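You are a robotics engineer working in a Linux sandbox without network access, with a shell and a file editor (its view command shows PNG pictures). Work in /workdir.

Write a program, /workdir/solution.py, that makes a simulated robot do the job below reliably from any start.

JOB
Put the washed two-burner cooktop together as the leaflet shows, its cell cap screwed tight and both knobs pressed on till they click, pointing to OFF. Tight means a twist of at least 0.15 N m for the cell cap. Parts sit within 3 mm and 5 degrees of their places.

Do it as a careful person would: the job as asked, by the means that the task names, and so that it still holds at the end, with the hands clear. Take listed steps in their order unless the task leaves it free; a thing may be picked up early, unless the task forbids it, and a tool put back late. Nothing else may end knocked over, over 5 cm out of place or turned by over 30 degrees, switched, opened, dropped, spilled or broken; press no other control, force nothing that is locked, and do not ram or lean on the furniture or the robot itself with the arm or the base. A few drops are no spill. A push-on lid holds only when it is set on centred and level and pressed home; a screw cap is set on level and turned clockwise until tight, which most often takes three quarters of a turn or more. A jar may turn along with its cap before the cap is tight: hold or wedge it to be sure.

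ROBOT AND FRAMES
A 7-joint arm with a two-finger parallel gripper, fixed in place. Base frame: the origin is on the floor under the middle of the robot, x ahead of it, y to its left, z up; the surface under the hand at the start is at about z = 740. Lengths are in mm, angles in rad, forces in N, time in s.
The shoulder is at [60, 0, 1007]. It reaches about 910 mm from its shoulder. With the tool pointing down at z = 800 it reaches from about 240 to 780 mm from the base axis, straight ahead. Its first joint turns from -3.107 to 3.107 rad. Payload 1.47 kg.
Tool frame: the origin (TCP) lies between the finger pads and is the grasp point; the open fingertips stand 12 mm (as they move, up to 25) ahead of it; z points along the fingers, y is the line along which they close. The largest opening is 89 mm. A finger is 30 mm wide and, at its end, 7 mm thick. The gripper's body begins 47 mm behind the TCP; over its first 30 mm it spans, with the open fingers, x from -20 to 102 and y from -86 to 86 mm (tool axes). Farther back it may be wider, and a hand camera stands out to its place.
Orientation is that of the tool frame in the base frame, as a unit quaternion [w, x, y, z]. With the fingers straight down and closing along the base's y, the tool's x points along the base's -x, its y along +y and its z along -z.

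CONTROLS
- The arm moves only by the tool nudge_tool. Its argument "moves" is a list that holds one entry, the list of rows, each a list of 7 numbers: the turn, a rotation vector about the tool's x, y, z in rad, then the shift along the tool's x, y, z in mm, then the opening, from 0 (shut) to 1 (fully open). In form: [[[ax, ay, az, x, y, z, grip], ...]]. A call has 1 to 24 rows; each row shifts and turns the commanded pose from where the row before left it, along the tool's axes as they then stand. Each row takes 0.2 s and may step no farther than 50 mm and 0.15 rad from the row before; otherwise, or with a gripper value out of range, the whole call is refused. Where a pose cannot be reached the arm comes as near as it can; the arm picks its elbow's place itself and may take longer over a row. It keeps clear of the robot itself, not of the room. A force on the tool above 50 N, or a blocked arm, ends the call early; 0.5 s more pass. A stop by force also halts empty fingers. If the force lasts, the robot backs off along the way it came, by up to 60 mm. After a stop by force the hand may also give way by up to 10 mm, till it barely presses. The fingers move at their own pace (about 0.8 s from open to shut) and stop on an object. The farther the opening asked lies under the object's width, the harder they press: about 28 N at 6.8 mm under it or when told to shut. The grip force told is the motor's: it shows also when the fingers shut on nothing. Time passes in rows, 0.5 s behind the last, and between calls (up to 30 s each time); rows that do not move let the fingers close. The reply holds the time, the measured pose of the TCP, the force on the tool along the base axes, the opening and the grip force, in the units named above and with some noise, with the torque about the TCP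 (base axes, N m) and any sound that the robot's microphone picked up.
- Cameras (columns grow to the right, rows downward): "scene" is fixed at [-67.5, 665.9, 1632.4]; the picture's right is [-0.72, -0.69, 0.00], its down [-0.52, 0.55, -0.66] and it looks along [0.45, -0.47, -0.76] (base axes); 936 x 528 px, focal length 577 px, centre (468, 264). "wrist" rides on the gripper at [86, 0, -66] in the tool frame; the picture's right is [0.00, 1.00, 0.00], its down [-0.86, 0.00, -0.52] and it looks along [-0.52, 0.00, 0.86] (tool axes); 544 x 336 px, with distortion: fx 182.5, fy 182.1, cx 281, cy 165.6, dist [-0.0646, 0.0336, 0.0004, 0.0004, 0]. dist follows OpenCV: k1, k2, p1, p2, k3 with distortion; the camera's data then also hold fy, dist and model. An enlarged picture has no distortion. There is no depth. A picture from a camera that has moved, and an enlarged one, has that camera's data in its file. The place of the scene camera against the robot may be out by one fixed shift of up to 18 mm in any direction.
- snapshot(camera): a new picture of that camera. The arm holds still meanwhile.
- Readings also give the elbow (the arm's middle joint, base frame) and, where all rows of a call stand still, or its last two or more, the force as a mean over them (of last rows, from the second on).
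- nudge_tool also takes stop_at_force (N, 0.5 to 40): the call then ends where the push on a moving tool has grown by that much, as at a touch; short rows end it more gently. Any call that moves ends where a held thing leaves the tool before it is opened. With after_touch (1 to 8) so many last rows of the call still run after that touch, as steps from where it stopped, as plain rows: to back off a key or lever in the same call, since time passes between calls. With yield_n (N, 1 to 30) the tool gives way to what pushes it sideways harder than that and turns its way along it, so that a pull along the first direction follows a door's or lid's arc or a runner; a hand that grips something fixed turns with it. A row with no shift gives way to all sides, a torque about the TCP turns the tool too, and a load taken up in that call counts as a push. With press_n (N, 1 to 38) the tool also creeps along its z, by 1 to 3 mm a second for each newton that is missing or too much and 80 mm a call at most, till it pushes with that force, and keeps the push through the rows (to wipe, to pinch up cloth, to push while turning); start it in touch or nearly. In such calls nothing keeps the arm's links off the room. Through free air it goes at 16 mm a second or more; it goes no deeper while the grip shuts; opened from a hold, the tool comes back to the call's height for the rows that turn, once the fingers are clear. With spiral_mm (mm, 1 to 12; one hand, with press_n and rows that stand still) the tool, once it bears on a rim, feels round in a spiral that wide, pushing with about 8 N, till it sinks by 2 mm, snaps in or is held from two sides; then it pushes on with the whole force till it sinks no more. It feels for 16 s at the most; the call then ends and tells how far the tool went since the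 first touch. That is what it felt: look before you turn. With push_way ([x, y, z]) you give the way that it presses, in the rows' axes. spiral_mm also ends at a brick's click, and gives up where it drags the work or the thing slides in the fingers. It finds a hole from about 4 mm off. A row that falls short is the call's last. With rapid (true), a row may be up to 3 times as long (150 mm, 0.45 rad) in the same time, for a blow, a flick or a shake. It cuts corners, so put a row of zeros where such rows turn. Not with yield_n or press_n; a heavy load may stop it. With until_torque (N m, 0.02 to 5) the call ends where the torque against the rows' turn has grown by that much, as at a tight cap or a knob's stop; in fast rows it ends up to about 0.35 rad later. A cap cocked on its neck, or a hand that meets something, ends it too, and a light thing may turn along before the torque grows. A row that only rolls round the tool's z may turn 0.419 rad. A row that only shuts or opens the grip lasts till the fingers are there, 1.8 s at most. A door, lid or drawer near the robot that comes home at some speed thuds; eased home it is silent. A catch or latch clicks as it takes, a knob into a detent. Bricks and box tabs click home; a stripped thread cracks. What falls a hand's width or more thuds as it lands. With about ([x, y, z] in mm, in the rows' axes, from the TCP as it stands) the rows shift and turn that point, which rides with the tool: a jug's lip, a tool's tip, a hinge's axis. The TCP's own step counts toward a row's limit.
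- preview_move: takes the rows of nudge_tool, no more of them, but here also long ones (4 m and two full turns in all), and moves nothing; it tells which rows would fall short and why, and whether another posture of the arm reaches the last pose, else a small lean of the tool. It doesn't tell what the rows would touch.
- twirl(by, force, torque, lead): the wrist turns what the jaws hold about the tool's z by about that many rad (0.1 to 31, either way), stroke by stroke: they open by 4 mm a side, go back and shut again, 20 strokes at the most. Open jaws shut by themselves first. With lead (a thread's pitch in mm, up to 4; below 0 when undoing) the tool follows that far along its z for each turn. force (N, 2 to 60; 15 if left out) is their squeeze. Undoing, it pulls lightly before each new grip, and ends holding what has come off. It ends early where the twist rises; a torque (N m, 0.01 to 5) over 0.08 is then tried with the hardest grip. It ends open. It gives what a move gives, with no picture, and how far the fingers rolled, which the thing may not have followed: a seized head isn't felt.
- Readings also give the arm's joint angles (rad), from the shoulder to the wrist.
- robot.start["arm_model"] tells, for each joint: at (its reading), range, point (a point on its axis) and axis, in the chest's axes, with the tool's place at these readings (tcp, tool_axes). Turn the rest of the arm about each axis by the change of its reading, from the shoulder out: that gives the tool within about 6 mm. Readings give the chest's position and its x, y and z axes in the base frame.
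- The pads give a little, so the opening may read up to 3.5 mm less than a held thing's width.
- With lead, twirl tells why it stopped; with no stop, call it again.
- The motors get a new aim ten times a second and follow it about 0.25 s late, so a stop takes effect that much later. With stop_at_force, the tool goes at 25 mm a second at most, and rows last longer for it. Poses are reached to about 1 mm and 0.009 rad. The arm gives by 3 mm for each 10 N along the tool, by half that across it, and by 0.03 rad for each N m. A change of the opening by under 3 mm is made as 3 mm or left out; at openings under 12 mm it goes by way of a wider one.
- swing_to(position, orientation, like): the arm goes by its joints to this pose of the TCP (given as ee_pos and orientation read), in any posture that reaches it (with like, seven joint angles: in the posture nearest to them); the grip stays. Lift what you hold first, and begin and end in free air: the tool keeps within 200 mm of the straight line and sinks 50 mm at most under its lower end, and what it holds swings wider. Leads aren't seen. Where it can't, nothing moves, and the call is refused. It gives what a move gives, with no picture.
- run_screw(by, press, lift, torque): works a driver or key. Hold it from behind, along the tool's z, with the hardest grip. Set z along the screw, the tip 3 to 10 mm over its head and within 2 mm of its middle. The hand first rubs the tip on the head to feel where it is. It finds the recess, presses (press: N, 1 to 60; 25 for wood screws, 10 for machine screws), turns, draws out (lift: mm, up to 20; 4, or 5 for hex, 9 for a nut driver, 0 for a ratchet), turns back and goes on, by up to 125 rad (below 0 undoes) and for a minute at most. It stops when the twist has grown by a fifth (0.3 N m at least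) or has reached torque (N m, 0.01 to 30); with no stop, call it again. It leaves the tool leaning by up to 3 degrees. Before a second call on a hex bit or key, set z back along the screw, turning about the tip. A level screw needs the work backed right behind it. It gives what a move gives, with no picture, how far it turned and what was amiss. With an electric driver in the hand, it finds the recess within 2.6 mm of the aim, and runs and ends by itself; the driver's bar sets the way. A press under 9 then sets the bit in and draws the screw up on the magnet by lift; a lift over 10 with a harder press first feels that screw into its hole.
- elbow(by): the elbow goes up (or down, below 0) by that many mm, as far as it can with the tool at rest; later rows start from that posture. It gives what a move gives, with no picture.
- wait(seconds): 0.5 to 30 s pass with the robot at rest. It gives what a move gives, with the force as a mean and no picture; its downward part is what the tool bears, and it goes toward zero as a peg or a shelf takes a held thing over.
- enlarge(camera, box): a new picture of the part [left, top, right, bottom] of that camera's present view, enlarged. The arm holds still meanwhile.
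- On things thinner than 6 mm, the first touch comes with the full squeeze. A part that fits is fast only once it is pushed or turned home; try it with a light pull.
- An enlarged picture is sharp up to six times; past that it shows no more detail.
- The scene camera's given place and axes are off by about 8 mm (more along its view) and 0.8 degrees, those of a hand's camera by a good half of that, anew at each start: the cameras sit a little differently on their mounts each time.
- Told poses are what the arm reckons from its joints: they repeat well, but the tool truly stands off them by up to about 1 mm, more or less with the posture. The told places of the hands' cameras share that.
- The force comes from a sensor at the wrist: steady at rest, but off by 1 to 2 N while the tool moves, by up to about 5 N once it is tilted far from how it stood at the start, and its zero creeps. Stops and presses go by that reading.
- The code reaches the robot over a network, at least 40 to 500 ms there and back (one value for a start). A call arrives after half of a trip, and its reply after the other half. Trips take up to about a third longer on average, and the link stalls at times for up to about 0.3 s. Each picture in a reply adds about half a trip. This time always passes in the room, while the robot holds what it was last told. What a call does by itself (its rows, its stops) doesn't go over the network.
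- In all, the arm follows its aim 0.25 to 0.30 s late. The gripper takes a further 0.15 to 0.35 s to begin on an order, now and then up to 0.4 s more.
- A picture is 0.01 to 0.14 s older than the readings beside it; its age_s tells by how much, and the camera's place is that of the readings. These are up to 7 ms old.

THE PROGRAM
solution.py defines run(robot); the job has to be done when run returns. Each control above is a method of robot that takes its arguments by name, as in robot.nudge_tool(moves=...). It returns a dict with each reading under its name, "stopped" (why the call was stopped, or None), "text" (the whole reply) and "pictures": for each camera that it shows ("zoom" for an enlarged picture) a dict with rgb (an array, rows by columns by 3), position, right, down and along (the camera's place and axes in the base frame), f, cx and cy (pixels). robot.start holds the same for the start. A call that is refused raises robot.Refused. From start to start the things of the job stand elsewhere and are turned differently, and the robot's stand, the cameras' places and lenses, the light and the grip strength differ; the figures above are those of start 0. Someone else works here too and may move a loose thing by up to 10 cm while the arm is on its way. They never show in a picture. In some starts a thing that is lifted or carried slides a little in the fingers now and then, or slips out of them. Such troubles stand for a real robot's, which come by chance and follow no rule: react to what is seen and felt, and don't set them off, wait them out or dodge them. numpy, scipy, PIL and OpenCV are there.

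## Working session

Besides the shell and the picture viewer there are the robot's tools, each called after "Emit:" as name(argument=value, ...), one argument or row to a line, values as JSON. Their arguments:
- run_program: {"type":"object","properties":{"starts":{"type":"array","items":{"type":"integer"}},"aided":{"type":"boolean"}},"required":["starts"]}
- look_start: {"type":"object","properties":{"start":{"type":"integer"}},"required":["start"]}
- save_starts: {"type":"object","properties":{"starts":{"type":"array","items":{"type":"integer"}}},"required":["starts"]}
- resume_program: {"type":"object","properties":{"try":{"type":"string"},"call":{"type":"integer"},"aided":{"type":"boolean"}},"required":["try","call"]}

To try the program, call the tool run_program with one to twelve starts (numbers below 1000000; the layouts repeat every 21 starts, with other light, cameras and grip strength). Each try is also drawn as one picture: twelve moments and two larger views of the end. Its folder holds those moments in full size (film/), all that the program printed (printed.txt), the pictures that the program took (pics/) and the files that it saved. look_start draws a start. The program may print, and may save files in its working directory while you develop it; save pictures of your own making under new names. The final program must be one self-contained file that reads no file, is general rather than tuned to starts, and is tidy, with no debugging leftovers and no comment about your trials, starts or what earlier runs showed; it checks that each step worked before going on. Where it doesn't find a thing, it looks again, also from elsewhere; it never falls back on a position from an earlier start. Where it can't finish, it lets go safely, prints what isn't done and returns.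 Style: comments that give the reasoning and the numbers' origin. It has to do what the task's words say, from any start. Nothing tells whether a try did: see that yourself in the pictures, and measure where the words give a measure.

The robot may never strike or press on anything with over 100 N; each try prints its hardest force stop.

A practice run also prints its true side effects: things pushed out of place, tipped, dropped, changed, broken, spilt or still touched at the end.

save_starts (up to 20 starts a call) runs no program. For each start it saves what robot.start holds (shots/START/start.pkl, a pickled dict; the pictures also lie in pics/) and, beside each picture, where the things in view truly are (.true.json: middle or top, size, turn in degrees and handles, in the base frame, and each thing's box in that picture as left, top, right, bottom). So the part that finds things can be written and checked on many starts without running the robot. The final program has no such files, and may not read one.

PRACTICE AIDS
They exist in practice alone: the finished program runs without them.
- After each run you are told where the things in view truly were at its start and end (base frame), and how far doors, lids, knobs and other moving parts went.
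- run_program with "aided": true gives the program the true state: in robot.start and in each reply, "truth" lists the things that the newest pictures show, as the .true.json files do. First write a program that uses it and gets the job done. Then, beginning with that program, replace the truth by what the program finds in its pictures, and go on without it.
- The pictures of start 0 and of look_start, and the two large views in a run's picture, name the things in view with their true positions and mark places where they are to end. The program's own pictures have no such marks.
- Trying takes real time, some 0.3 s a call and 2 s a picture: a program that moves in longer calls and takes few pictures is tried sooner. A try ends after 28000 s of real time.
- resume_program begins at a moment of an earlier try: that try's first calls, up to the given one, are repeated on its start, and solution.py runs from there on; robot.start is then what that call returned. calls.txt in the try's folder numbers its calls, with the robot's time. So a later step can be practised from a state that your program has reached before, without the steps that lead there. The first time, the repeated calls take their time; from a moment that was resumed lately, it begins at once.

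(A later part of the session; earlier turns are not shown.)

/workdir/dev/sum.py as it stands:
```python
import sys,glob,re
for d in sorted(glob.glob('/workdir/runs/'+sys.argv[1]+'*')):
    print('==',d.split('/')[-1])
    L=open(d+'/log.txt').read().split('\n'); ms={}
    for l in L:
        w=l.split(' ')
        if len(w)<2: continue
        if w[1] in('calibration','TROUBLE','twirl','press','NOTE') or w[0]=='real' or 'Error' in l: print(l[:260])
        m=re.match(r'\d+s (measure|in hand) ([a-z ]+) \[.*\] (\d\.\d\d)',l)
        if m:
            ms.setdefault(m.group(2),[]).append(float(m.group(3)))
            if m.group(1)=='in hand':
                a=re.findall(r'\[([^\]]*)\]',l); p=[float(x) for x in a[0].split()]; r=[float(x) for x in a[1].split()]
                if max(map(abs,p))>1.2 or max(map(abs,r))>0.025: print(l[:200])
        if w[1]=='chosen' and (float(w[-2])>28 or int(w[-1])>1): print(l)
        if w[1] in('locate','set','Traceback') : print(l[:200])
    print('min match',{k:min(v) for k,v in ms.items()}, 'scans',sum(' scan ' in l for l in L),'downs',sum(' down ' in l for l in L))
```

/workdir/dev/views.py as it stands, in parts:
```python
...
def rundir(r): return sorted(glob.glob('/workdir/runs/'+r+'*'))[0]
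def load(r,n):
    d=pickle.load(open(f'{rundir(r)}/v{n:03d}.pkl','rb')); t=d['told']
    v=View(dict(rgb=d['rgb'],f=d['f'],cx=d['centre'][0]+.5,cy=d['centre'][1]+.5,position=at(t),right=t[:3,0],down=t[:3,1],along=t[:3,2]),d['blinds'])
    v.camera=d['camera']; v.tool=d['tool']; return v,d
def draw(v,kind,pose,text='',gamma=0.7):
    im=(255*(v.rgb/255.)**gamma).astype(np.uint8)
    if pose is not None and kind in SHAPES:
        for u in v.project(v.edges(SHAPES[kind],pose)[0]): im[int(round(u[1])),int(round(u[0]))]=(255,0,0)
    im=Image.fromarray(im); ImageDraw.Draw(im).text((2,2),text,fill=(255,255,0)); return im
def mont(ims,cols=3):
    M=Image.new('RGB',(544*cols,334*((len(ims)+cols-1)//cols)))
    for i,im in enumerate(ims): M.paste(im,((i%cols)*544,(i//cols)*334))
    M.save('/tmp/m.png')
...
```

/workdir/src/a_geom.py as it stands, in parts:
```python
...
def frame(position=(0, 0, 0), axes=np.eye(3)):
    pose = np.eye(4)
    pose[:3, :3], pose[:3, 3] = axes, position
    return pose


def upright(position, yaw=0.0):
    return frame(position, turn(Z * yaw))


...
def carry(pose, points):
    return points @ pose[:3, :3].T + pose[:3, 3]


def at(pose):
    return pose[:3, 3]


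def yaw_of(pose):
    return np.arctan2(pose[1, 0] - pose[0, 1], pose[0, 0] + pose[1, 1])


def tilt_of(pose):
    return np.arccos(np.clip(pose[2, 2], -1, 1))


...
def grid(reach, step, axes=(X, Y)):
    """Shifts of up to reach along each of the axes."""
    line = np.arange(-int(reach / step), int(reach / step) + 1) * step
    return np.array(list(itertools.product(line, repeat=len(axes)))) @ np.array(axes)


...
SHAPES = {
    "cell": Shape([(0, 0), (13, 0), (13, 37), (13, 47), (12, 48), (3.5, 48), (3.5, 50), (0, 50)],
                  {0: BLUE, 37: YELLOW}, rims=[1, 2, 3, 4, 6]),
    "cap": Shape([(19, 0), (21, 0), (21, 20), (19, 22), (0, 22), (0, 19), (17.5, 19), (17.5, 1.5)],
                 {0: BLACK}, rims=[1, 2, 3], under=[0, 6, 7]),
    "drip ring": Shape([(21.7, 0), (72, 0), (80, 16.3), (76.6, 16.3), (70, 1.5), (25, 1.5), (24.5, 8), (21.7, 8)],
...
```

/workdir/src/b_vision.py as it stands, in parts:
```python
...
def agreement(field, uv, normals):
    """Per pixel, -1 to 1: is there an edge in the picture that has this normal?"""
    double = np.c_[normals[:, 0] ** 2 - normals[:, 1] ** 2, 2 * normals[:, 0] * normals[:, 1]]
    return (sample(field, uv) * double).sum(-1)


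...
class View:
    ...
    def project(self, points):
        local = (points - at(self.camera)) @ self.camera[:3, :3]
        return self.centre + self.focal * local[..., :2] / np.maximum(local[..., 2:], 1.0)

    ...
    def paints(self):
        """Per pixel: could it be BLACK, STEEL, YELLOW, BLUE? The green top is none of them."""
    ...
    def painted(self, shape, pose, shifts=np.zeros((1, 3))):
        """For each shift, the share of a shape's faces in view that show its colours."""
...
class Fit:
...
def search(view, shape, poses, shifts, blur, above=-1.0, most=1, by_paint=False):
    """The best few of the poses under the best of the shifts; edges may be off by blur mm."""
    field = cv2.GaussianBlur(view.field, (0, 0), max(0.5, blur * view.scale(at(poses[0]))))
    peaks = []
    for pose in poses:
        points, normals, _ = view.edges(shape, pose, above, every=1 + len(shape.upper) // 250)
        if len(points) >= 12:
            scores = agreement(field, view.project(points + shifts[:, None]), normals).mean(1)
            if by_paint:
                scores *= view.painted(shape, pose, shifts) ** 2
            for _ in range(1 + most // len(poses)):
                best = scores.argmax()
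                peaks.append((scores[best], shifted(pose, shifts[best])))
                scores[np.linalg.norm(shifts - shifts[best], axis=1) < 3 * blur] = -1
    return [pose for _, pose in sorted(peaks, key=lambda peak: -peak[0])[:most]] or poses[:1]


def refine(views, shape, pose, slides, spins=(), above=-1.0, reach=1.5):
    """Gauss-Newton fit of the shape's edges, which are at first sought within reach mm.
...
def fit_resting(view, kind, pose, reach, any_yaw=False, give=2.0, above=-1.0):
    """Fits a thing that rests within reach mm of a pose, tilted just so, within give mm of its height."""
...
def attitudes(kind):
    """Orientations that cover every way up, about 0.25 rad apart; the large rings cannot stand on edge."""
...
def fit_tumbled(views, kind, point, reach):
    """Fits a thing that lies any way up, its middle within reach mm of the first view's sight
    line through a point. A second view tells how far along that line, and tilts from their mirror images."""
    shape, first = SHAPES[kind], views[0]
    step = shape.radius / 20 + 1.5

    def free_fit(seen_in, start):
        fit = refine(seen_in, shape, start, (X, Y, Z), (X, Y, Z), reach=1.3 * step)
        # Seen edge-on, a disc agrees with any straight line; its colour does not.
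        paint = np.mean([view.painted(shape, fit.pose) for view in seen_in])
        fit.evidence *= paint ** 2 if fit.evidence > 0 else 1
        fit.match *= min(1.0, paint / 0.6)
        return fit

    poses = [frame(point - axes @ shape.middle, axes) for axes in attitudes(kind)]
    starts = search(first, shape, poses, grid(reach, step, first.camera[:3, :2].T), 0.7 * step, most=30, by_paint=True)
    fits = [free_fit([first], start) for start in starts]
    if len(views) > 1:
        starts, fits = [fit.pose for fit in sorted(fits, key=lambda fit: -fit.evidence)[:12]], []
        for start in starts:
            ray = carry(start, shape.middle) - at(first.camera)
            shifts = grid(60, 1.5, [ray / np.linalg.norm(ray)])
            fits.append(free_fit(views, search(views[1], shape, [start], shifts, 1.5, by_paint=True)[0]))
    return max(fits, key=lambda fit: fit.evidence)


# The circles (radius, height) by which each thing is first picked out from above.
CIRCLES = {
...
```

```bash
cd /workdir && for s in 1 4 6 7 15 16 20; do python3 dev/sum.py 017_start$s | awk '/^==/{n++} n==1' | grep -vE "calibration|twirl|press|locate2" | cut -c1-330; done; for s in 8 9 17 18 19; do echo == $s; awk '/chosen knob/{exit} {print}' runs/017_start$s/log.txt | grep -E "TROUBLE|NOTE|locate |survey" | cut -c1-200; tail -1 runs/017_start$s/log.txt; done
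```

```text
== 017_start1
556s chosen large cover [  0.31 493.05 880.9    0.    -0.     0.8 ] True 48.52 1
607s chosen small cover [ -0.31 492.98 883.33   0.    -0.     0.14] True 48.30 1
608s TROUBLE the small cover was held up or lost on its way (stopped in row 1: the held thing left the tool; the commanded pose is now the measured one) [247.  237.4 784.5] 0.00
634s locate small cover [236.38 244.73 747.01] 0.00 0.82 42.82 [236.44 244.83 747.95] [v49]
650s chosen small cover [ -0.31 492.91 882.4    0.     0.    -0.7 ] True 48.20 1
729s in hand pot stand [3.85 0.01 4.24] [-0.    0.06  0.01] 0.64 4.80 [v57]
786s in hand pot stand [ 1.48 -0.52 15.45] [ 0.01 -0.01  0.  ] 0.61 4.80 [v61]
838s set down [364.96 362.36 739.95] 0.00 0.00 [ 0.58  0.9  -0.06] [  0.88 477.87 777.     0.11  -0.14   0.69]
880s in hand knob [ 0.02 -0.16  2.17] [ 0.01 -0.01 -0.03] 0.68 14.40 [v69]
915s in hand knob [ 0.26 -0.11  0.53] [0.   0.06 0.01] 0.72 14.40 [v73]
935s set down [ 342.32 -373.48  739.95] 0.00 0.00 [ 0.19 -0.66 -0.64] [ -0.93 475.09 778.6   -0.14  -0.19  -0.63]
real 842 cpu 69
min match {'cell': 0.76, 'cap': 0.69, 'drip ring': 0.7, 'large cup': 0.74, 'small cup': 0.74, 'large ring': 0.87, 'small ring': 0.82, 'large cover': 0.75, 'small cover': 0.71, 'pot stand': 0.55, 'knob': 0.67} scans 10 downs 16
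== 017_start4
167s TROUBLE the fingers did not get down to the cap [ 256.3 -644.5  782.3] 61.90
193s locate cap [ 246.73 -765.06  725.55] 1.58 0.32 5.02 [ 233.47 -757.72  753.83] [v15]
211s locate cap [ 310.78 -648.8   750.61] 0.01 0.70 42.97 [ 311.13 -649.22  751.01] [v17]
389s in hand drip ring [-0.22  0.08  0.3 ] [-0.   -0.04 -0.  ] 0.65 50.00 [v26]
511s NOTE spiral [-1.15 -0.19 -0.01] [0.9 0.2 0.6] stopped in row 3: it sank and bears again, or is held from two sides; 
670s chosen large cover [  0.31 493.38 880.56  -0.    -0.    -0.28] True 48.33 1
725s chosen small cover [ -0.31 493.15 883.39  -0.01   0.     0.48] True 48.46 1
822s in hand pot stand [4.81 0.14 3.7 ] [ 0.    0.07 -0.  ] 0.62 4.90 [v59]
890s locate pot stand [143.18  20.21 789.64] 1.20 0.11 -591.50 [159.18 -35.89 778.85] [v62]
954s locate pot stand [430.2  356.72 772.35] 0.00 0.46 131.39 [429.74 357.79 774.62] [v65]
1021s in hand pot stand [4.39 0.07 5.05] [0.01 0.07 0.  ] 0.65 4.90 [v69]
1135s in hand knob [ 1.03 -0.02 -1.33] [-0.    0.01 -0.01] 0.81 14.30 [v78]
1139s set down [ 283.59 -444.47  740.01] 0.00 0.00 [-1.77 -1.12  0.32] [ -1.11 498.78 776.3   -0.04  -0.06  -0.78]
real 1180 cpu 183
min match {'cell': 0.82, 'cap': 0.73, 'drip ring': 0.65, 'large cup': 0.72, 'small cup': 0.77, 'large ring': 0.86, 'small ring': 0.86, 'large cover': 0.76, 'small cover': 0.76, 'pot stand': 0.52, 'knob': 0.76} scans 12 downs 17
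== 017_start6
443s in hand large cup [0.04 0.07 3.25] [0.   0.01 0.  ] 0.65 55.60 [v28]
real 810 cpu 50
min match {'cell': 0.76, 'cap': 0.67, 'drip ring': 0.65, 'large cup': 0.65, 'small cup': 0.74, 'large ring': 0.83, 'small ring': 0.82, 'large cover': 0.82, 'small cover': 0.82, 'pot stand': 0.52, 'knob': 0.7} scans 9 downs 15
== 017_start7
146s in hand cell [-0.64  0.05  3.93] [-0.   -0.01  0.  ] 0.76 25.50 [v11]
492s in hand small cup [ 0.87 -0.   -0.08] [ 0.    0.03 -0.  ] 0.73 43.70 [v33]
567s TROUBLE the small ring was held up or lost on its way (stopped in row 4: the held thing left the tool; the commanded pose is now the measured one) [324.    2.7 835.5] 32.70
589s locate small ring [323.42  21.97 748.7 ] 0.00 0.75 91.51 [322.7   22.46 748.26] [v42]
668s chosen large cover [  0.31 492.63 881.72   0.    -0.     0.2 ] True 48.62 1
722s chosen small cover [ -0.31 493.53 882.94   0.01  -0.     0.14] True 48.31 1
750s in hand small cover [-0.04  0.09  2.86] [ 0.    0.03 -0.  ] 0.72 45.60 [v57]
920s in hand knob [-0.38 -0.22  4.47] [-0.   -0.01 -0.02] 0.58 14.40 [v69]
real 841 cpu 62
min match {'cell': 0.76, 'cap': 0.69, 'drip ring': 0.6, 'large cup': 0.72, 'small cup': 0.73, 'large ring': 0.84, 'small ring': 0.86, 'large cover': 0.71, 'small cover': 0.72, 'pot stand': 0.57, 'knob': 0.58} scans 10 downs 15
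== 017_start15
416s TROUBLE the fingers did not get down to the large cup [303.1  11.7 774.5] 73.70
442s locate large cup [303.66  13.43 757.28] 0.00 0.80 146.92 [303.3   13.48 756.87] [v28]
653s chosen large cover [  0.31 494.6  882.41   0.01   0.     0.01] True 47.70 1
714s chosen small cover [ -0.31 494.25 882.67   0.    -0.    -0.01] True 48.53 1
976s set down [ 329.99 -419.83  740.87] 0.00 0.00 [-0.08 -0.47  0.16] [ -1.   505.24 778.3    0.03  -0.3    0.07]
real 875 cpu 64
min match {'cell': 0.78, 'cap': 0.77, 'drip ring': 0.67, 'large cup': 0.73, 'small cup': 0.74, 'large ring': 0.87, 'small ring': 0.88, 'large cover': 0.82, 'small cover': 0.77, 'pot stand': 0.58, 'knob': 0.72} scans 10 downs 16
== 017_start16
128s locate cell [304.36 700.8  766.3 ] 0.00 0.75 92.24 [305.04 700.68 765.7 ] [v13]
496s TROUBLE the small cup was held up or lost on its way (stopped in row 6: the held thing left the tool; the commanded pose is now the measured one) [319.6 156.3 817.4] 27.30
521s locate small cup [294.28 172.47 757.27] 0.97 0.67 125.92 [293.72 172.9  751.33] [v40]
567s set down [276.36  96.75 740.7 ] 0.00 0.00 [ 0.49  0.11 -0.72] [  0.39 231.76 771.5    0.74  -0.59   0.89]
672s TROUBLE the small ring is not between the fingers [329.4 -45.4 768.5] 65.90
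697s locate small ring [328.61 -45.47 748.64] 0.00 0.75 114.58 [328.48 -44.92 748.7 ] [v60]
712s TROUBLE the small ring is not between the fingers [331.2 -44.8 767.4] 65.90
737s locate small ring [328.42 -45.57 748.96] 0.00 0.73 97.75 [328.82 -44.97 749.2 ] [v65]
752s TROUBLE the small ring is not between the fingers [332.  -44.8 767.1] 65.90
776s locate small ring [328.48 -45.4  748.96] 0.00 0.73 106.53 [328.25 -44.59 748.7 ] [v70]
792s TROUBLE the small ring is not between the fingers [331.5 -45.  767.3] 65.90
815s locate small ring [328.5  -45.37 748.44] 0.00 0.74 118.65 [328.56 -44.78 748.7 ] [v75]
831s TROUBLE the small ring is not between the fingers [331.3 -45.2 767.5] 65.90
855s locate small ring [328.4  -45.38 748.83] 0.00 0.75 108.44 [328.45 -44.98 748.7 ] [v80]
872s TROUBLE the small ring is not between the fingers [332.2 -44.2 766.8] 65.90
896s locate small ring [328.44 -45.36 748.77] 0.01 0.70 97.42 [328.13 -44.82 748.7 ] [v85]
912s TROUBLE the small ring is not between the fingers [331.4 -45.  767.7] 65.90
936s locate small ring [328.36 -45.57 748.62] 0.00 0.74 117.19 [328.33 -44.81 748.7 ] [v90]
1001s chosen large cover [  0.49 534.63 882.47  -0.01  -0.06  -0.05] True 48.22 1
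1056s chosen small cover [ -0.11 472.99 883.72   0.    -0.     0.03] True 48.53 1
1168s TROUBLE the fingers did not get down to the pot stand [ 337.8 -392.7  806.5] 28.90
1209s locate pot stand [ 338.76 -332.92  772.95] 0.00 0.60 233.21 [ 339.12 -332.84  773.7 ] [v110]
1321s set down [304.69 433.63 740.7 ] 0.00 0.00 [ 0.08 -0.26 -0.59] [  1.06 496.53 779.4   -0.06  -0.53  -0.12]
real 1381 cpu 205
min match {'cell': 0.79, 'cap': 0.72, 'drip ring': 0.69, 'large cup': 0.73, 'small cup': 0.8, 'large ring': 0.85, 'small ring': 0.0, 'large cover': 0.8, 'small cover': 0.74, 'pot stand': 0.6, 'knob': 0.67} scans 22 downs 18
== 017_start20
133s in hand cell [-1.58  0.04  0.9 ] [-0.   -0.01  0.  ] 0.77 26.10 [v11]
172s NOTE spiral [ 0.06 -0.79 14.  ] [-0.1  1.8 -0.8] None
505s in hand small cup [ 1.62 -0.06 -0.55] [0.   0.01 0.  ] 0.73 43.50 [v33]
634s chosen large cover [  0.31 493.01 881.49  -0.01  -0.    -0.08] True 48.31 1
638s TROUBLE the large cover was held up or lost on its way (stopped in row 8: the held thing left the tool; the commanded pose is now the measured one) [ 237.9 -213.7  783.4] 27.90
664s locate large cover [ 243.99 -220.35  747.85] 0.07 0.64 32.38 [ 242.94 -220.32  748.02] [v46]
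680s TROUBLE the large cover is not between the fingers [ 244.1 -220.   765.9] 76.50
706s locate large cover [ 243.58 -220.54  747.7 ] 0.03 0.74 37.73 [ 243.2  -220.46  748.02] [v51]
727s chosen large cover [  0.31 493.36 880.95   0.     0.     0.45] True 48.40 1
783s chosen small cover [ -0.31 493.54 882.31  -0.     0.     0.04] True 48.26 1
831s chosen pot stand [  0.94 510.82 810.64   0.    -0.     0.07] True 0.03 2
943s TROUBLE the hand cannot get to where the knob needs it [ 571.6 -190.5  955.6] 28.80
999s in hand knob [-0.14 -0.15  2.32] [ 0.01 -0.   -0.  ] 0.72 34.80 [v76]
1016s set down [303.47 444.12 740.02] 0.00 0.00 [-0.   -0.55  0.02] [  1.07 507.07 778.1   -0.01  -0.06  -0.12]
1062s in hand knob [-0.7  -0.03 -0.03] [ 0.   -0.03 -0.  ] 0.70 14.40 [v80]
1123s set down [ 253.4  -445.78  740.02] 0.00 0.00 [-0.4   0.04 -0.34] [ -1.16 488.13 775.9    0.    -0.12  -0.09]
real 1057 cpu 83
min match {'cell': 0.76, 'cap': 0.69, 'drip ring': 0.65, 'large cup': 0.66, 'small cup': 0.73, 'large ring': 0.83, 'small ring': 0.81, 'large cover': 0.42, 'small cover': 0.78, 'pot stand': 0.49, 'knob': 0.65} scans 11 downs 17
== 8
79s survey [('pot stand', array([378.3, 439.3])), ('pot stand', array([ 351.3, -456.4])), ('drip ring', array([ 597.8, -534.6])), ('drip ring', array([735.6, 449.4])), ('large ring', array([224.3, 156
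380s TROUBLE the drip ring was held up or lost on its way (stopped in row 11: the held thing left the tool; the commanded pose is now the measured one) [ 566.2 -434.2  784.2] 38.90
404s locate drip ring [ 563.86 -439.22  749.18] 0.00 0.80 755.29 [ 563.81 -439.83  749.49] [v26]
real 1524 cpu 319
== 9
80s survey [('pot stand', array([327.7, 587.7])), ('drip ring', array([ 716. , -369.5])), ('drip ring', array([672.3, 504.4])), ('pot stand', array([ 357.5, -348.3])), ('large cup', array([297.5,  25.
148s NOTE spiral [-1.24 -0.16 13.01] [ 0.5 -0.2  0.7] stopped in row 3: it sank and bears again, or is held from two sides; 
401s TROUBLE the large cup was held up or lost on its way (stopped in row 5: the held thing left the tool; the commanded pose is now the measured one) [314.1  32.8 815.9] 44.40
425s locate large cup [285.78  32.31 760.49] 0.98 0.73 195.19 [283.57  31.81 753.35] [v30]
508s locate large cup [ 540.53 -357.78  754.98] 0.00 0.85 223.39 [ 540.63 -357.86  755.67] [v40]
622s NOTE spiral [-0.58  0.24 -0.28] [-0.6  0.9  2.1] stopped in row 3: it sank and bears again, or is held from two sides; 
828s TROUBLE the hand cannot get to where the pot stand needs it [530.5 -49.6 953.2] 63.60
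real 5299 cpu 2376
== 17
98s survey [('pot stand', array([ 355.1, -533.4])), ('drip ring', array([ 642.1, -557.7])), ('drip ring', array([669.6, 307.5])), ('pot stand', array([360. , 370.3])), ('large cup', array([ 241.2, -11
121s TROUBLE the cell is not between the fingers [323.6 504.5 794.6] 50.00
146s locate cell [273.96 569.6  764.68] 0.00 0.70 74.57 [273.79 569.73 765.11] [v12]
379s TROUBLE the drip ring was held up or lost on its way (stopped in row 8: the held thing left the tool; the commanded pose is now the measured one) [635.1 270.1 834.1] 38.80
403s locate drip ring [637.5  273.97 749.09] 0.01 0.70 582.90 [637.45 273.9  749.04] [v26]
573s NOTE spiral [-1.08 -0.45 -0.31] [-0.2  0.3  0.6] stopped in row 3: it sank and bears again, or is held from two sides; 
822s TROUBLE the small cover was held up or lost on its way (stopped in row 8: the held thing left the tool; the commanded pose is now the measured one) [ 275.  -148.2  785. ] 34.70
853s locate small cover [ 269.96 -131.77  747.02] 0.01 0.84 43.37 [ 269.84 -132.04  748.11] [v61]
993s TROUBLE the pot stand was held up or lost on its way (stopped in row 4: the force on the tool changed by as much as was asked; the commanded pose now lies on the row's line, as far along as the t
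real 2869 cpu 950
== 18
83s survey [('pot stand', array([327.3, 450.3])), ('pot stand', array([ 340.4, -429.6])), ('drip ring', array([ 565.2, -404.4])), ('drip ring', array([676.8, 449. ])), ('large ring', array([283.7, 112
real 1632 cpu 352
== 19
90s survey [('drip ring', array([612.7, 492.5])), ('pot stand', array([340.4, 426.7])), ('drip ring', array([ 707.3, -410.7])), ('pot stand', array([ 418.1, -447.2])), ('large cup', array([304.5,  -4.
real 1700 cpu 419
```

```bash
cd /workdir && python3 - <<'E'
exec(open('/workdir/dev/views.py').read().split("if __name__")[0])
ims=[]
for r,ns in [('017_start9',(2,3,88)),('017_start17',(6,7,8)),('017_start8',(69,70,68))]:
    for n in ns:
        v,d=load(r,n); ims.append(draw(v,d['kind'],d['pose'],f"{r} {n} {d['tag']}"))
mont(ims,3)
E
```

```text
(no output)
```

View /tmp/m.png

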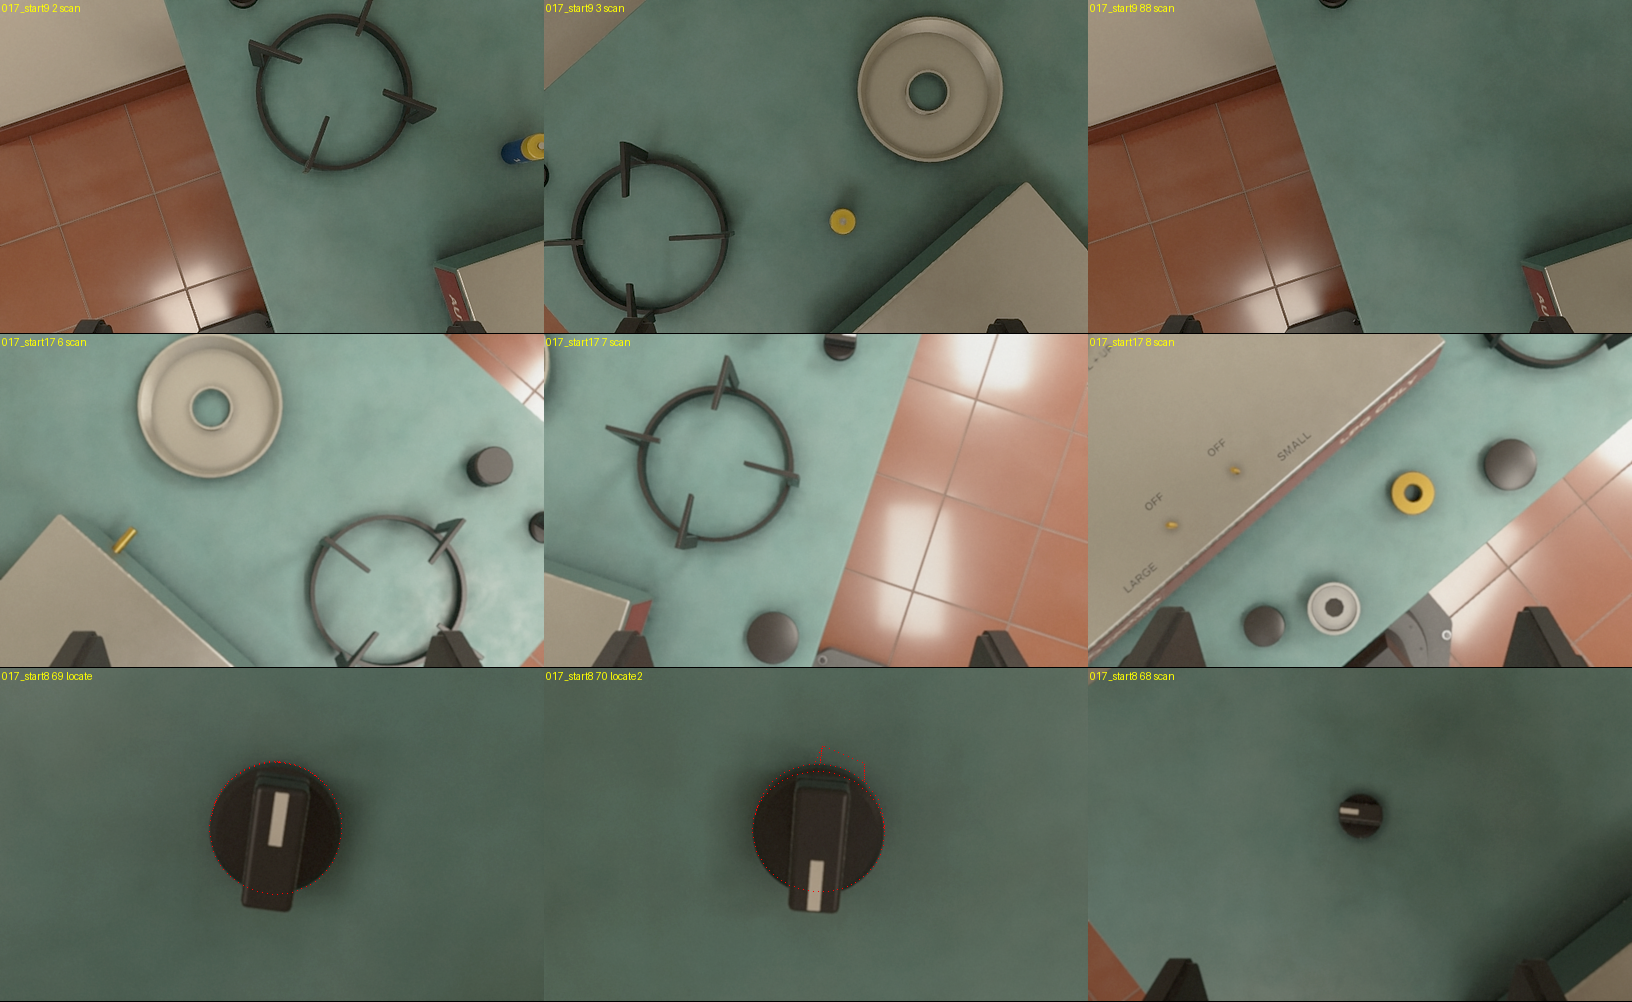

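```bash
cd /workdir && grep -B3 -A1 -m1 "not between" runs/017_start16/log.txt | cut -c1-200; grep -B3 "did not get down" runs/017_start1[56]/log.txt | cut -c1-220;  grep -B4 -A6 "^993s" runs/017_start17/log.txt | cut -c1-320; grep -B4 -A2 "^680s" runs/017_start20/log.txt | cut -c1-200; grep -B8 -A2 "NOTE spiral" runs/017_start4/log.txt runs/017_start20/log.txt | cut -c1-200; grep -B3 -A3 "TROUBLE the arm did not" runs/017_start18/log.txt | cut -c1-200; grep -n "^4[01][0-9]\|41[0-9]\.[0-9]" runs/017_start15/calls.txt | head; head -3 runs/017_start15/calls.txt
```

```text
661s chosen small ring [ -0.17 275.61 768.21   0.03  -0.12   0.25] True 1.42 1
667s measure small ring [328.23 -45.13 739.86] 0.00 [-0.37  0.77 -0.83] 0.88 [v57]
672s measure small ring [328.23 -45.13 739.86] 0.00 [0. 0. 0.] 0.00 [v58]
672s TROUBLE the small ring is not between the fingers [329.4 -45.4 768.5] 65.90
679s scan - [328.23 -45.13 748.36] 0 0.75 [-217.0, 45.9, 1106.9] [v59]
runs/017_start15/log.txt-406s measure drip ring [ 530.64 -150.16  816.4 ] 0.20 [-0.26  0.05  0.53] 0.67 tipped 0.00 0.49 0.00 [v25]
runs/017_start15/log.txt-406s chosen large cup [  0.05 244.42 777.31  -0.03  -0.05  -0.5 ] True 0.86 1
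runs/017_start15/log.txt-411s measure large cup [303.67  13.21 740.87] 0.00 [1.1  0.08 0.  ] 0.88 [v26]
runs/017_start15/log.txt:416s TROUBLE the fingers did not get down to the large cup [303.1  11.7 774.5] 73.70
--
runs/017_start16/log.txt-1154s measure pot stand [531.53 249.3  815.14] -0.79 [ 0.54 -0.07 -0.56] 0.60 tipped 0.00 -0.60 0.00 [v107]
runs/017_start16/log.txt-1154s chosen pot stand [ -0.95 481.81 811.32   0.    -0.    -0.62] True 0.25 1
runs/017_start16/log.txt-1163s measure pot stand [ 338.62 -332.71  739.72] -0.00 [-0.41  0.18 -0.97] 0.70 [v108]
runs/017_start16/log.txt:1168s TROUBLE the fingers did not get down to the pot stand [ 337.8 -392.7  806.5] 28.90
985s measure pot stand [ 355.24 -532.52  739.51] 0.07 [-0.12  0.14  0.  ] 0.62 [v72]
989s shut 4.80 24.70 [-0.5  0.1 -0.6] [314.1, -12.1, 1160.9]
991s chosen pot stand [ -0.45 480.31 888.29  -0.1   -0.28  -0.33] True 4.57 1
991s convey 0 30 127.39
993s TROUBLE the pot stand was held up or lost on its way (stopped in row 4: the force on the tool changed by as much as was asked; the commanded pose now lies on the row's line, as far along as the tool got) [ 355.1 -473.2  828.7] 5.10
998s in hand pot stand [-14.2   -0.15  17.69] [-0.   -0.09  0.  ] 0.65 4.80 [v73]
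998s chosen pot stand [ -1.15 537.23 829.85  -0.04  -0.38  -0.11] True 10.55 1
998s convey 0 11 12.87
1006s in hand pot stand [-7.54 -1.24  2.65] [ 0.01 -0.09 -0.01] 0.62 5.10 [v74]
1011s set down [ 298.03 -541.72  740.11] 0.00 0.00 [ 0.42 -1.07 -0.49] [ -1.15 535.95 829.8   -0.06  -0.47  -0.12]
1021s chosen pot stand [ -1.17 651.43 810.73   0.    -0.    -0.09] True 0.04 1
664s locate large cover [ 243.99 -220.35  747.85] 0.07 0.64 32.38 [ 242.94 -220.32  748.02] [v46]
664s locate2 large cover [v47]
664s chosen large cover [ -0.87 287.23 767.    -0.07   0.01  -0.01] True 0.70 1
674s measure large cover [ 242.69 -220.95  739.49] -0.12 [-0.87 -0.32 -0.87] 0.54 [v48]
680s measure large cover [ 242.77 -220.7   738.61] -0.12 [ 0.08  0.24 -0.88] 0.42 [v49]
680s TROUBLE the large cover is not between the fingers [ 244.1 -220.   765.9] 76.50
688s scan - [ 243.13 -220.66  746.97] 0 0.75 [-214.2, 93.1, 1075.1] [v50]
688s guesses large cover [(array([ 243., -220.,  740.]), np.float64(0.0), np.float64(0.9), 101), (array([ 243., -221.,  739.]), np.float64(0.1), np.float64(0.93), 55), (array([ 150., -173.,  750.]), n
runs/017_start4/log.txt-470s chosen large cup [  0.31 494.21 852.56   0.     0.    -0.15] True 3.10 1
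runs/017_start4/log.txt-470s convey -0.30 26 94.50
runs/017_start4/log.txt-488s in hand large cup [ 0.01  0.09 -0.34] [ 0.  0. -0.] 0.72 55.60 [v34]
runs/017_start4/log.txt-493s above [-0.46  0.61 17.98] [ 0.4 -0.2 -0.8]
runs/017_start4/log.txt-495s down [-0.36  0.51 12.28] [ 0.2 -0.2 -0.7] stopped in row 9: the force on
runs/017_start4/log.txt-499s in hand large cup [ 0.01  0.   -0.01] [-0.  0. -0.] 0.72 55.60 [v35]
runs/017_start4/log.txt-500s above [ 0.05 -0.39 17.69] [ 0.4 -0.1 -1.1]
runs/017_start4/log.txt-502s down [-0.05  0.01 12.09] [ 0.3 -0.3 -0.4] stopped in row 8: the force on
runs/017_start4/log.txt:511s NOTE spiral [-1.15 -0.19 -0.01] [0.9 0.2 0.6] stopped in row 3: it sank and bears again, or is held from two sides; 
runs/017_start4/log.txt-515s measure large cup [529.16 149.62 816.28] 0.00 [-0.73 -0.43 -0.73] 0.88 tipped 0.00 -0.76 0.00 [v36]
runs/017_start4/log.txt-515s chosen small cup [ -0.43 218.02 781.43   0.    -0.    -0.  ] True 0.00 1
--
runs/017_start20/log.txt-113s chosen cell [  0.   549.83 856.55   0.    -0.     0.07] True 0.07 1
runs/017_start20/log.txt-113s convey -0.15 36 85.78
runs/017_start20/log.txt-133s in hand cell [-1.58  0.04  0.9 ] [-0.   -0.01  0.  ] 0.77 26.10 [v11]
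runs/017_start20/log.txt-137s above [ 0.1   0.01 44.14] [-0.4  0.5 -0.1]
runs/017_start20/log.txt-140s down [-0.1  -0.09 39.74] [-0.7  0.4  0.2] stopped in row 8: the force on
runs/017_start20/log.txt-143s in hand cell [ 0.06 -0.   -0.06] [ 0.  0. -0.] 0.76 26.10 [v12]
runs/017_start20/log.txt-149s above [ 0.06 -0.59 44.1 ] [-0.3  0.   0. ]
runs/017_start20/log.txt-152s down [-0.24 -0.29 39.2 ] [-0.2  0.3 -0.3] stopped in row 9: the force on
runs/017_start20/log.txt:172s NOTE spiral [ 0.06 -0.79 14.  ] [-0.1  1.8 -0.8] None
runs/017_start20/log.txt-177s measure cell [610.36   0.9  782.02] -0.08 [ 0.6  -0.15  0.  ] 0.88 tipped 0.00 -0.14 -0.00 [v13]
runs/017_start20/log.txt-177s chosen cap [ -1.25 667.28 766.67   0.    -0.    -0.  ] True 0.00 1
1524s locate knob [353.59 364.08 735.76] 2.96 0.65 23.82 [352.71 364.59 752.08] [v117]
1524s locate2 knob [v118]
1524s chosen knob [  0.88 467.85 759.43   0.75   0.02  -1.54] False 151.03 1
1542s TROUBLE the arm did not get to where it was sent (stopped in row 11: the force on the tool passed its limit at 50 N (the readings are from after the stop); the commanded pose is now the measured
real 1632 cpu 352
157:157 411.0 s wait
158:158 411.2 s enlarge
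159:159 412.6 s nudge_tool
160:160 416.2 s nudge_tool
161:161 418.8 s nudge_tool
400:400 988.2 s nudge_tool
401:401 991.6 s nudge_tool
402:402 991.9 s enlarge
403:403 994.0 s nudge_tool
404:404 995.8 s nudge_tool
1 3.9 s swing_to
2 4.9 s nudge_tool
3 5.2 s enlarge
```

```bash
cd /workdir && python3 - <<'E'
def sub(f,a,b):
    s=open(f).read(); assert s.count(a)==1,(f,a,s.count(a)); open(f,'w').write(s.replace(a,b))
# vision
sub('src/b_vision.py',"""            scores = agreement(field, view.project(points + shifts[:, None]), normals).mean(1)
""","""            # Few edges agree by chance more easily than many, hence the root.
            scores = agreement(field, view.project(points + shifts[:, None]), normals).sum(1) / np.sqrt(len(points))
""")
sub('src/b_vision.py',"""                scores[np.linalg.norm(shifts - shifts[best], axis=1) < 3 * blur] = -1
""","""                scores[np.linalg.norm(shifts - shifts[best], axis=1) < 3 * blur] = -np.inf
""")
sub('src/b_vision.py',"""    starts = search(first, shape, poses, grid(reach, step, first.camera[:3, :2].T), 0.7 * step, most=30, by_paint=True)
    fits = [free_fit([first], start) for start in starts]
""","""    shifts = grid(reach, step, first.camera[:3, :2].T)
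    fits = [free_fit([first], start) for band in np.array_split(poses, 5)  # the best few of each range of tilts
            for start in search(first, shape, list(band), shifts, 0.7 * step, most=6, by_paint=True)]
""")
sub('src/b_vision.py',"""    return max(fits, key=lambda fit: fit.evidence)


# The circles""","""    fit = max(fits, key=lambda fit: fit.evidence)
    if tilt_of(fit.pose) < 0.3:  # a slight tilt counts only if it fits clearly better than none
        level = fit_resting(first, kind, upright(at(fit.pose), yaw_of(fit.pose)), 3, any_yaw=True, give=0)
        level = free_fit(views, level.pose, [Z] if shape.period else [])
        if level.match > fit.match - 0.05:
            return level
    return fit


# The circles""")
sub('src/b_vision.py',"""    def free_fit(seen_in, start):
        fit = refine(seen_in, shape, start, (X, Y, Z), (X, Y, Z), reach=1.3 * step)""","""    def free_fit(seen_in, start, spins=(X, Y, Z)):
        fit = refine(seen_in, shape, start, (X, Y, Z), spins, reach=1.3 * step)""")
E
cat > dev/loctest.py <<'E'
exec(open('/workdir/dev/views.py').read().split("if __name__")[0])
import re,time
ims=[]
for spec in sys.argv[1:]:
    r,_,only=spec.partition(':')
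    L=open(rundir(r)+'/log.txt').read()
    for m in re.finditer(r'locate ([a-z ]+) \[(.*?)\] (\S+) (\S+) (\S+) \[(.*?)\] \[v(\d+)\]',L):
        n=int(m.group(7))
        if only and str(n) not in only.split(','): continue
        kind=m.group(1); p=np.array([float(x) for x in m.group(6).split()]); vs=[load(r,n)[0],load(r,n+1)[0]]
        t=time.time(); f=fit_tumbled(vs,kind,p,18+0.4*SHAPES[kind].radius)
        print(r,n,kind,'was',m.group(2),m.group(3),m.group(4),'now',carry(f.pose,SHAPES[kind].middle),f"{tilt_of(f.pose):.2f} yaw {yaw_of(f.pose):.2f} m {f.match:.2f} e {f.evidence:.0f} low {carry(f.pose,SHAPES[kind].skin)[:,2].min():.1f} {time.time()-t:.0f}s")
        ims+= [draw(v,kind,f.pose,f'{r} {n}') for v in vs]
mont(ims[:16],4)
E
python3 dev/loctest.py 017_start8:26,69,73,77,81 017_start18:69,73 017_start19:60,65 017_start20 017_start16:13,40,60,110 017_start9:30,40,84,86,93 017_start17:12,26,61,84,86 017_start4 017_start1 017_start7
```

```text
017_start8 26 drip ring was  563.86 -439.22  749.18 0.00 0.80 now [ 563.89 -439.22  749.19] 0.00 yaw -0.00 m 0.79 e 749 low 741.0 4s
017_start8 69 knob was 422.35 465.66 734.72 2.99 0.57 now [422.62 464.29 734.3 ] 2.87 yaw 1.24 m 0.58 e 20 low 718.8 15s
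017_start8 73 knob was 422.   466.88 734.48 3.11 0.61 now [423.29 464.23 734.64] 2.81 yaw 1.01 m 0.59 e 25 low 719.2 11s
017_start8 77 knob was 422.84 466.26 734.97 2.99 0.61 now [423.96 466.43 735.65] 2.87 yaw 0.89 m 0.58 e 25 low 720.0 13s
017_start8 81 knob was 423.25 464.2  734.79 2.82 0.60 now [421.95 466.63 734.44] 3.13 yaw 2.55 m 0.70 e 25 low 721.0 14s
017_start18 69 knob was 352.67 364.8  735.07 3.13 0.61 now [353.71 364.4  736.09] 2.95 yaw 0.97 m 0.61 e 19 low 722.0 15s
017_start18 73 knob was 353.62 364.26 735.24 2.97 0.65 now [355.28 363.01 736.28] 2.74 yaw 2.91 m 0.54 e 17 low 718.6 14s
017_start19 60 knob was 386.37 591.54 735.86 2.97 0.56 now [385.49 592.04 735.06] 3.11 yaw 0.83 m 0.43 e 10 low 721.3 13s
017_start19 65 knob was  291.43 -487.6   734.48 3.13 0.51 now [ 295.89 -484.94  751.28] 0.55 yaw 2.17 m 0.36 e 9 low 731.5 13s
017_start20 46 large cover was  243.99 -220.35  747.85 0.07 0.64 now [ 243.66 -220.54  747.74] 0.00 yaw 0.08 m 0.79 e 43 low 740.2 4s
017_start20 51 large cover was  243.58 -220.54  747.7  0.03 0.74 now [ 243.5  -220.61  747.84] 0.00 yaw 0.06 m 0.78 e 41 low 740.3 4s
017_start16 13 cell was 304.36 700.8  766.3  0.00 0.75 now [304.39 700.77 766.3 ] 0.00 yaw -0.01 m 0.75 e 91 low 741.3 4s
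017_start16 40 small cup was 294.28 172.47 757.27 0.97 0.67 now [294.28 172.47 757.27] 0.97 yaw -0.05 m 0.67 e 126 low 739.2 4s
017_start16 60 small ring was 328.61 -45.47 748.64 0.00 0.75 now [328.59 -45.46 748.65] 0.00 yaw -0.02 m 0.75 e 111 low 740.1 5s
017_start16 110 pot stand was  338.76 -332.92  772.95 0.00 0.60 now [ 338.85 -332.89  772.94] 0.00 yaw -0.00 m 0.59 e 227 low 739.9 16s
017_start9 30 large cup was 285.78  32.31 760.49 0.98 0.73 now [285.78  32.31 760.49] 0.98 yaw -0.15 m 0.73 e 195 low 739.2 5s
017_start9 40 large cup was  540.53 -357.78  754.98 0.00 0.85 now [ 540.54 -357.74  754.98] 0.00 yaw -0.01 m 0.84 e 221 low 739.0 5s
017_start9 84 knob was 170.57 178.18 727.16 1.33 0.32 now [170.58 178.41 727.15] 1.33 yaw 2.37 m 0.32 e -10 low 706.0 15s
017_start9 86 knob was 406.88 140.09 828.52 0.01 0.70 now [406.91 140.12 828.56] 0.00 yaw 0.00 m 0.70 e 126 low 816.4 12s
017_start9 93 knob was 759.99  32.82 771.64 1.53 0.38 now [773.13  81.8  782.22] 1.30 yaw 2.62 m 0.24 e -17 low 760.9 14s
017_start17 12 cell was 273.96 569.6  764.68 0.00 0.70 now [273.96 569.6  764.67] 0.00 yaw 0.04 m 0.70 e 77 low 739.7 4s
017_start17 26 drip ring was 637.5  273.97 749.09 0.01 0.70 now [637.55 273.91 749.06] 0.00 yaw -0.02 m 0.70 e 579 low 740.9 4s
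017_start17 61 small cover was  269.96 -131.77  747.02 0.01 0.84 now [ 269.93 -131.77  747.03] 0.00 yaw 0.02 m 0.83 e 43 low 739.5 5s
017_start17 84 knob was 155.73 -16.95 726.47 2.25 0.33 now [155.72 -16.8  726.46] 2.25 yaw 0.79 m 0.32 e 12 low 706.0 13s
017_start17 86 knob was 170.99 137.03 756.36 1.81 0.42 now [170.06 135.66 752.46] 1.81 yaw 2.37 m 0.42 e 31 low 733.2 12s
017_start4 15 cap was  246.73 -765.06  725.55 1.58 0.32 now [ 246.74 -764.99  725.5 ] 1.58 yaw -0.05 m 0.32 e 5 low 704.5 4s
017_start4 17 cap was  310.78 -648.8   750.61 0.01 0.70 now [ 310.82 -648.87  750.57] 0.00 yaw 0.00 m 0.70 e 43 low 739.6 6s
017_start4 62 pot stand was 143.18  20.21 789.64 1.20 0.11 now [119.91  22.75 796.44] 0.83 yaw 1.13 m 0.08 e -660 low 710.1 17s
017_start4 65 pot stand was 430.2  356.72 772.35 0.00 0.46 now [430.28 356.7  772.3 ] 0.00 yaw 0.95 m 0.46 e 130 low 739.3 18s
017_start1 49 small cover was 236.38 244.73 747.01 0.00 0.82 now [236.39 244.72 747.01] 0.00 yaw -0.04 m 0.82 e 43 low 739.5 4s
017_start7 42 small ring was 323.42  21.97 748.7  0.00 0.75 now [323.42  21.98 748.7 ] 0.00 yaw 0.02 m 0.76 e 91 low 740.2 4s
```

```bash
cd /workdir && cat > /tmp/t.py <<'E'
exec(open('/workdir/dev/views.py').read().split("if __name__")[0])
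S=SHAPES['knob']
print(S.faces.shape, np.unique(S.faces[:,2]))
ims=[]
for r,n,p in [('017_start8',69,(422,466.7,740)),('017_start8',70,(422,466.7,740)),('017_start18',69,(352.4,364.8,740)),('017_start19',60,(385.6,592,740))]:
    v,d=load(r,n)
    f=fit_resting(v,'knob',upright(p),6,any_yaw=True)
    print(f.match,f.evidence,at(f.pose),yaw_of(f.pose),v.painted(S,f.pose))
    poses=[frame(np.array(p)+S.middle-a@S.middle,a) for a in attitudes('knob')]
    st=search(v,S,list(np.array_split(poses,5)[0]),grid(25,2.45,v.camera[:3,:2].T),1.7,most=6,by_paint=True)
    for s in st:
        g=refine([v],S,s,(X,Y,Z),(X,Y,Z),reach=3.2); print('  ',at(s),round(tilt_of(s),2),round(yaw_of(s),2),'->',at(g.pose),round(tilt_of(g.pose),2),round(g.match,2),v.painted(S,g.pose))
    ims+=[draw(v,'knob',f.pose),Image.fromarray((v.paints[...,:3]*255).astype(np.uint8))]
mont(ims,4)
E
python3 /tmp/t.py
```

```text
(43, 3) [0.25 3.4  4.2  8.4 ]
0.6198546728837326 121.62687425210937 [421.87 466.38 739.07] 2.3591130652799692 [0.33]
   [424.79 465.86 740.43] 0.26 2.62 -> [421.83 466.08 739.27] 0.13 0.46 [0.24]
   [424.79 465.86 740.43] 0.26 2.09 -> [421.69 465.66 740.27] 0.28 0.46 [0.3]
   [423.64 464.01 740.4 ] 0.26 2.62 -> [422.26 466.68 739.59] 0.16 0.45 [0.33]
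   [423.84 465.38 740.94] 0.0 1.57 -> [421.11 466.9  740.56] 0.14 0.34 [0.49]
   [422.41 466.53 741.34] 0.26 2.62 -> [422.06 466.81 740.87] 0.21 0.32 [0.9]
   [423.84 465.38 740.94] 0.0 2.09 -> [421.47 466.16 739.91] 0.1 0.43 [0.31]
0.6309492454779535 117.85118474686456 [421.44 467.   740.  ] 2.3792493168511855 [0.42]
   [420.24 468.14 740.93] 0.0 2.62 -> [421.11 467.22 738.83] 0.03 0.65 [0.49]
   [420.24 468.14 740.93] 0.0 2.09 -> [421.19 467.25 738.87] 0.02 0.54 [0.51]
   [420.47 467.9  740.38] 0.26 2.62 -> [421.01 466.63 740.8 ] 0.23 0.37 [0.56]
   [419.54 468.66 740.41] 0.26 2.09 -> [420.37 467.75 738.34] 0.27 0.39 [0.6]
   [420.42 467.21 741.31] 0.26 2.09 -> [420.91 466.76 740.2 ] 0.2 0.34 [0.46]
   [420.24 468.14 740.93] 0.0 0.0 -> [421.4  466.75 740.11] 0.08 0.38 [0.52]
0.6866601534888256 139.21738997146662 [352.7  364.73 740.  ] -0.6191026612317944 [0.25]
   [354.21 363.44 740.94] 0.0 2.62 -> [352.62 364.67 739.81] 0.03 0.67 [0.25]
   [356.71 365.88 740.39] 0.26 2.62 -> [352.77 363.56 744.18] 0.37 0.36 [0.43]
   [359.99 366.48 741.31] 0.26 2.09 -> [359.7  364.34 739.07] 0.29 0.19 [0.68]
   [356.84 366.73 741.57] 0.52 2.62 -> [358.21 365.69 738.58] 0.49 0.29 [0.75]
   [352.83 364.19 744.46] 0.52 2.62 -> [352.26 365.19 746.12] 0.46 0.43 [0.74]
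   [352.74 364.63 741.37] 0.26 2.62 -> [352.41 365.64 743.5 ] 0.27 0.35 [0.47]
0.6395220268126758 126.18455636096961 [385.44 591.59 739.73] 0.26274129161000825 [0.13]
   [385.26 592.52 739.73] 0.52 0.0 -> [384.96 591.12 744.53] 0.61 0.3 [0.53]
   [388.49 592.5  741.32] 0.26 0.52 -> [384.29 592.08 745.89] 0.4 0.31 [0.34]
   [389.2  593.53 740.39] 0.26 0.0 -> [388.8  592.93 740.91] 0.34 0.3 [0.47]
   [387.83 593.87 739.73] 0.52 0.0 -> [389.49 592.89 742.08] 0.62 0.25 [0.58]
   [389.18 595.34 742.55] 0.79 0.52 -> [388.01 593.21 743.26] 0.89 0.18 [0.82]
   [385.38 589.76 741.38] 0.26 0.0 -> [384.41 592.63 745.76] 0.29 0.31 [0.33]
```

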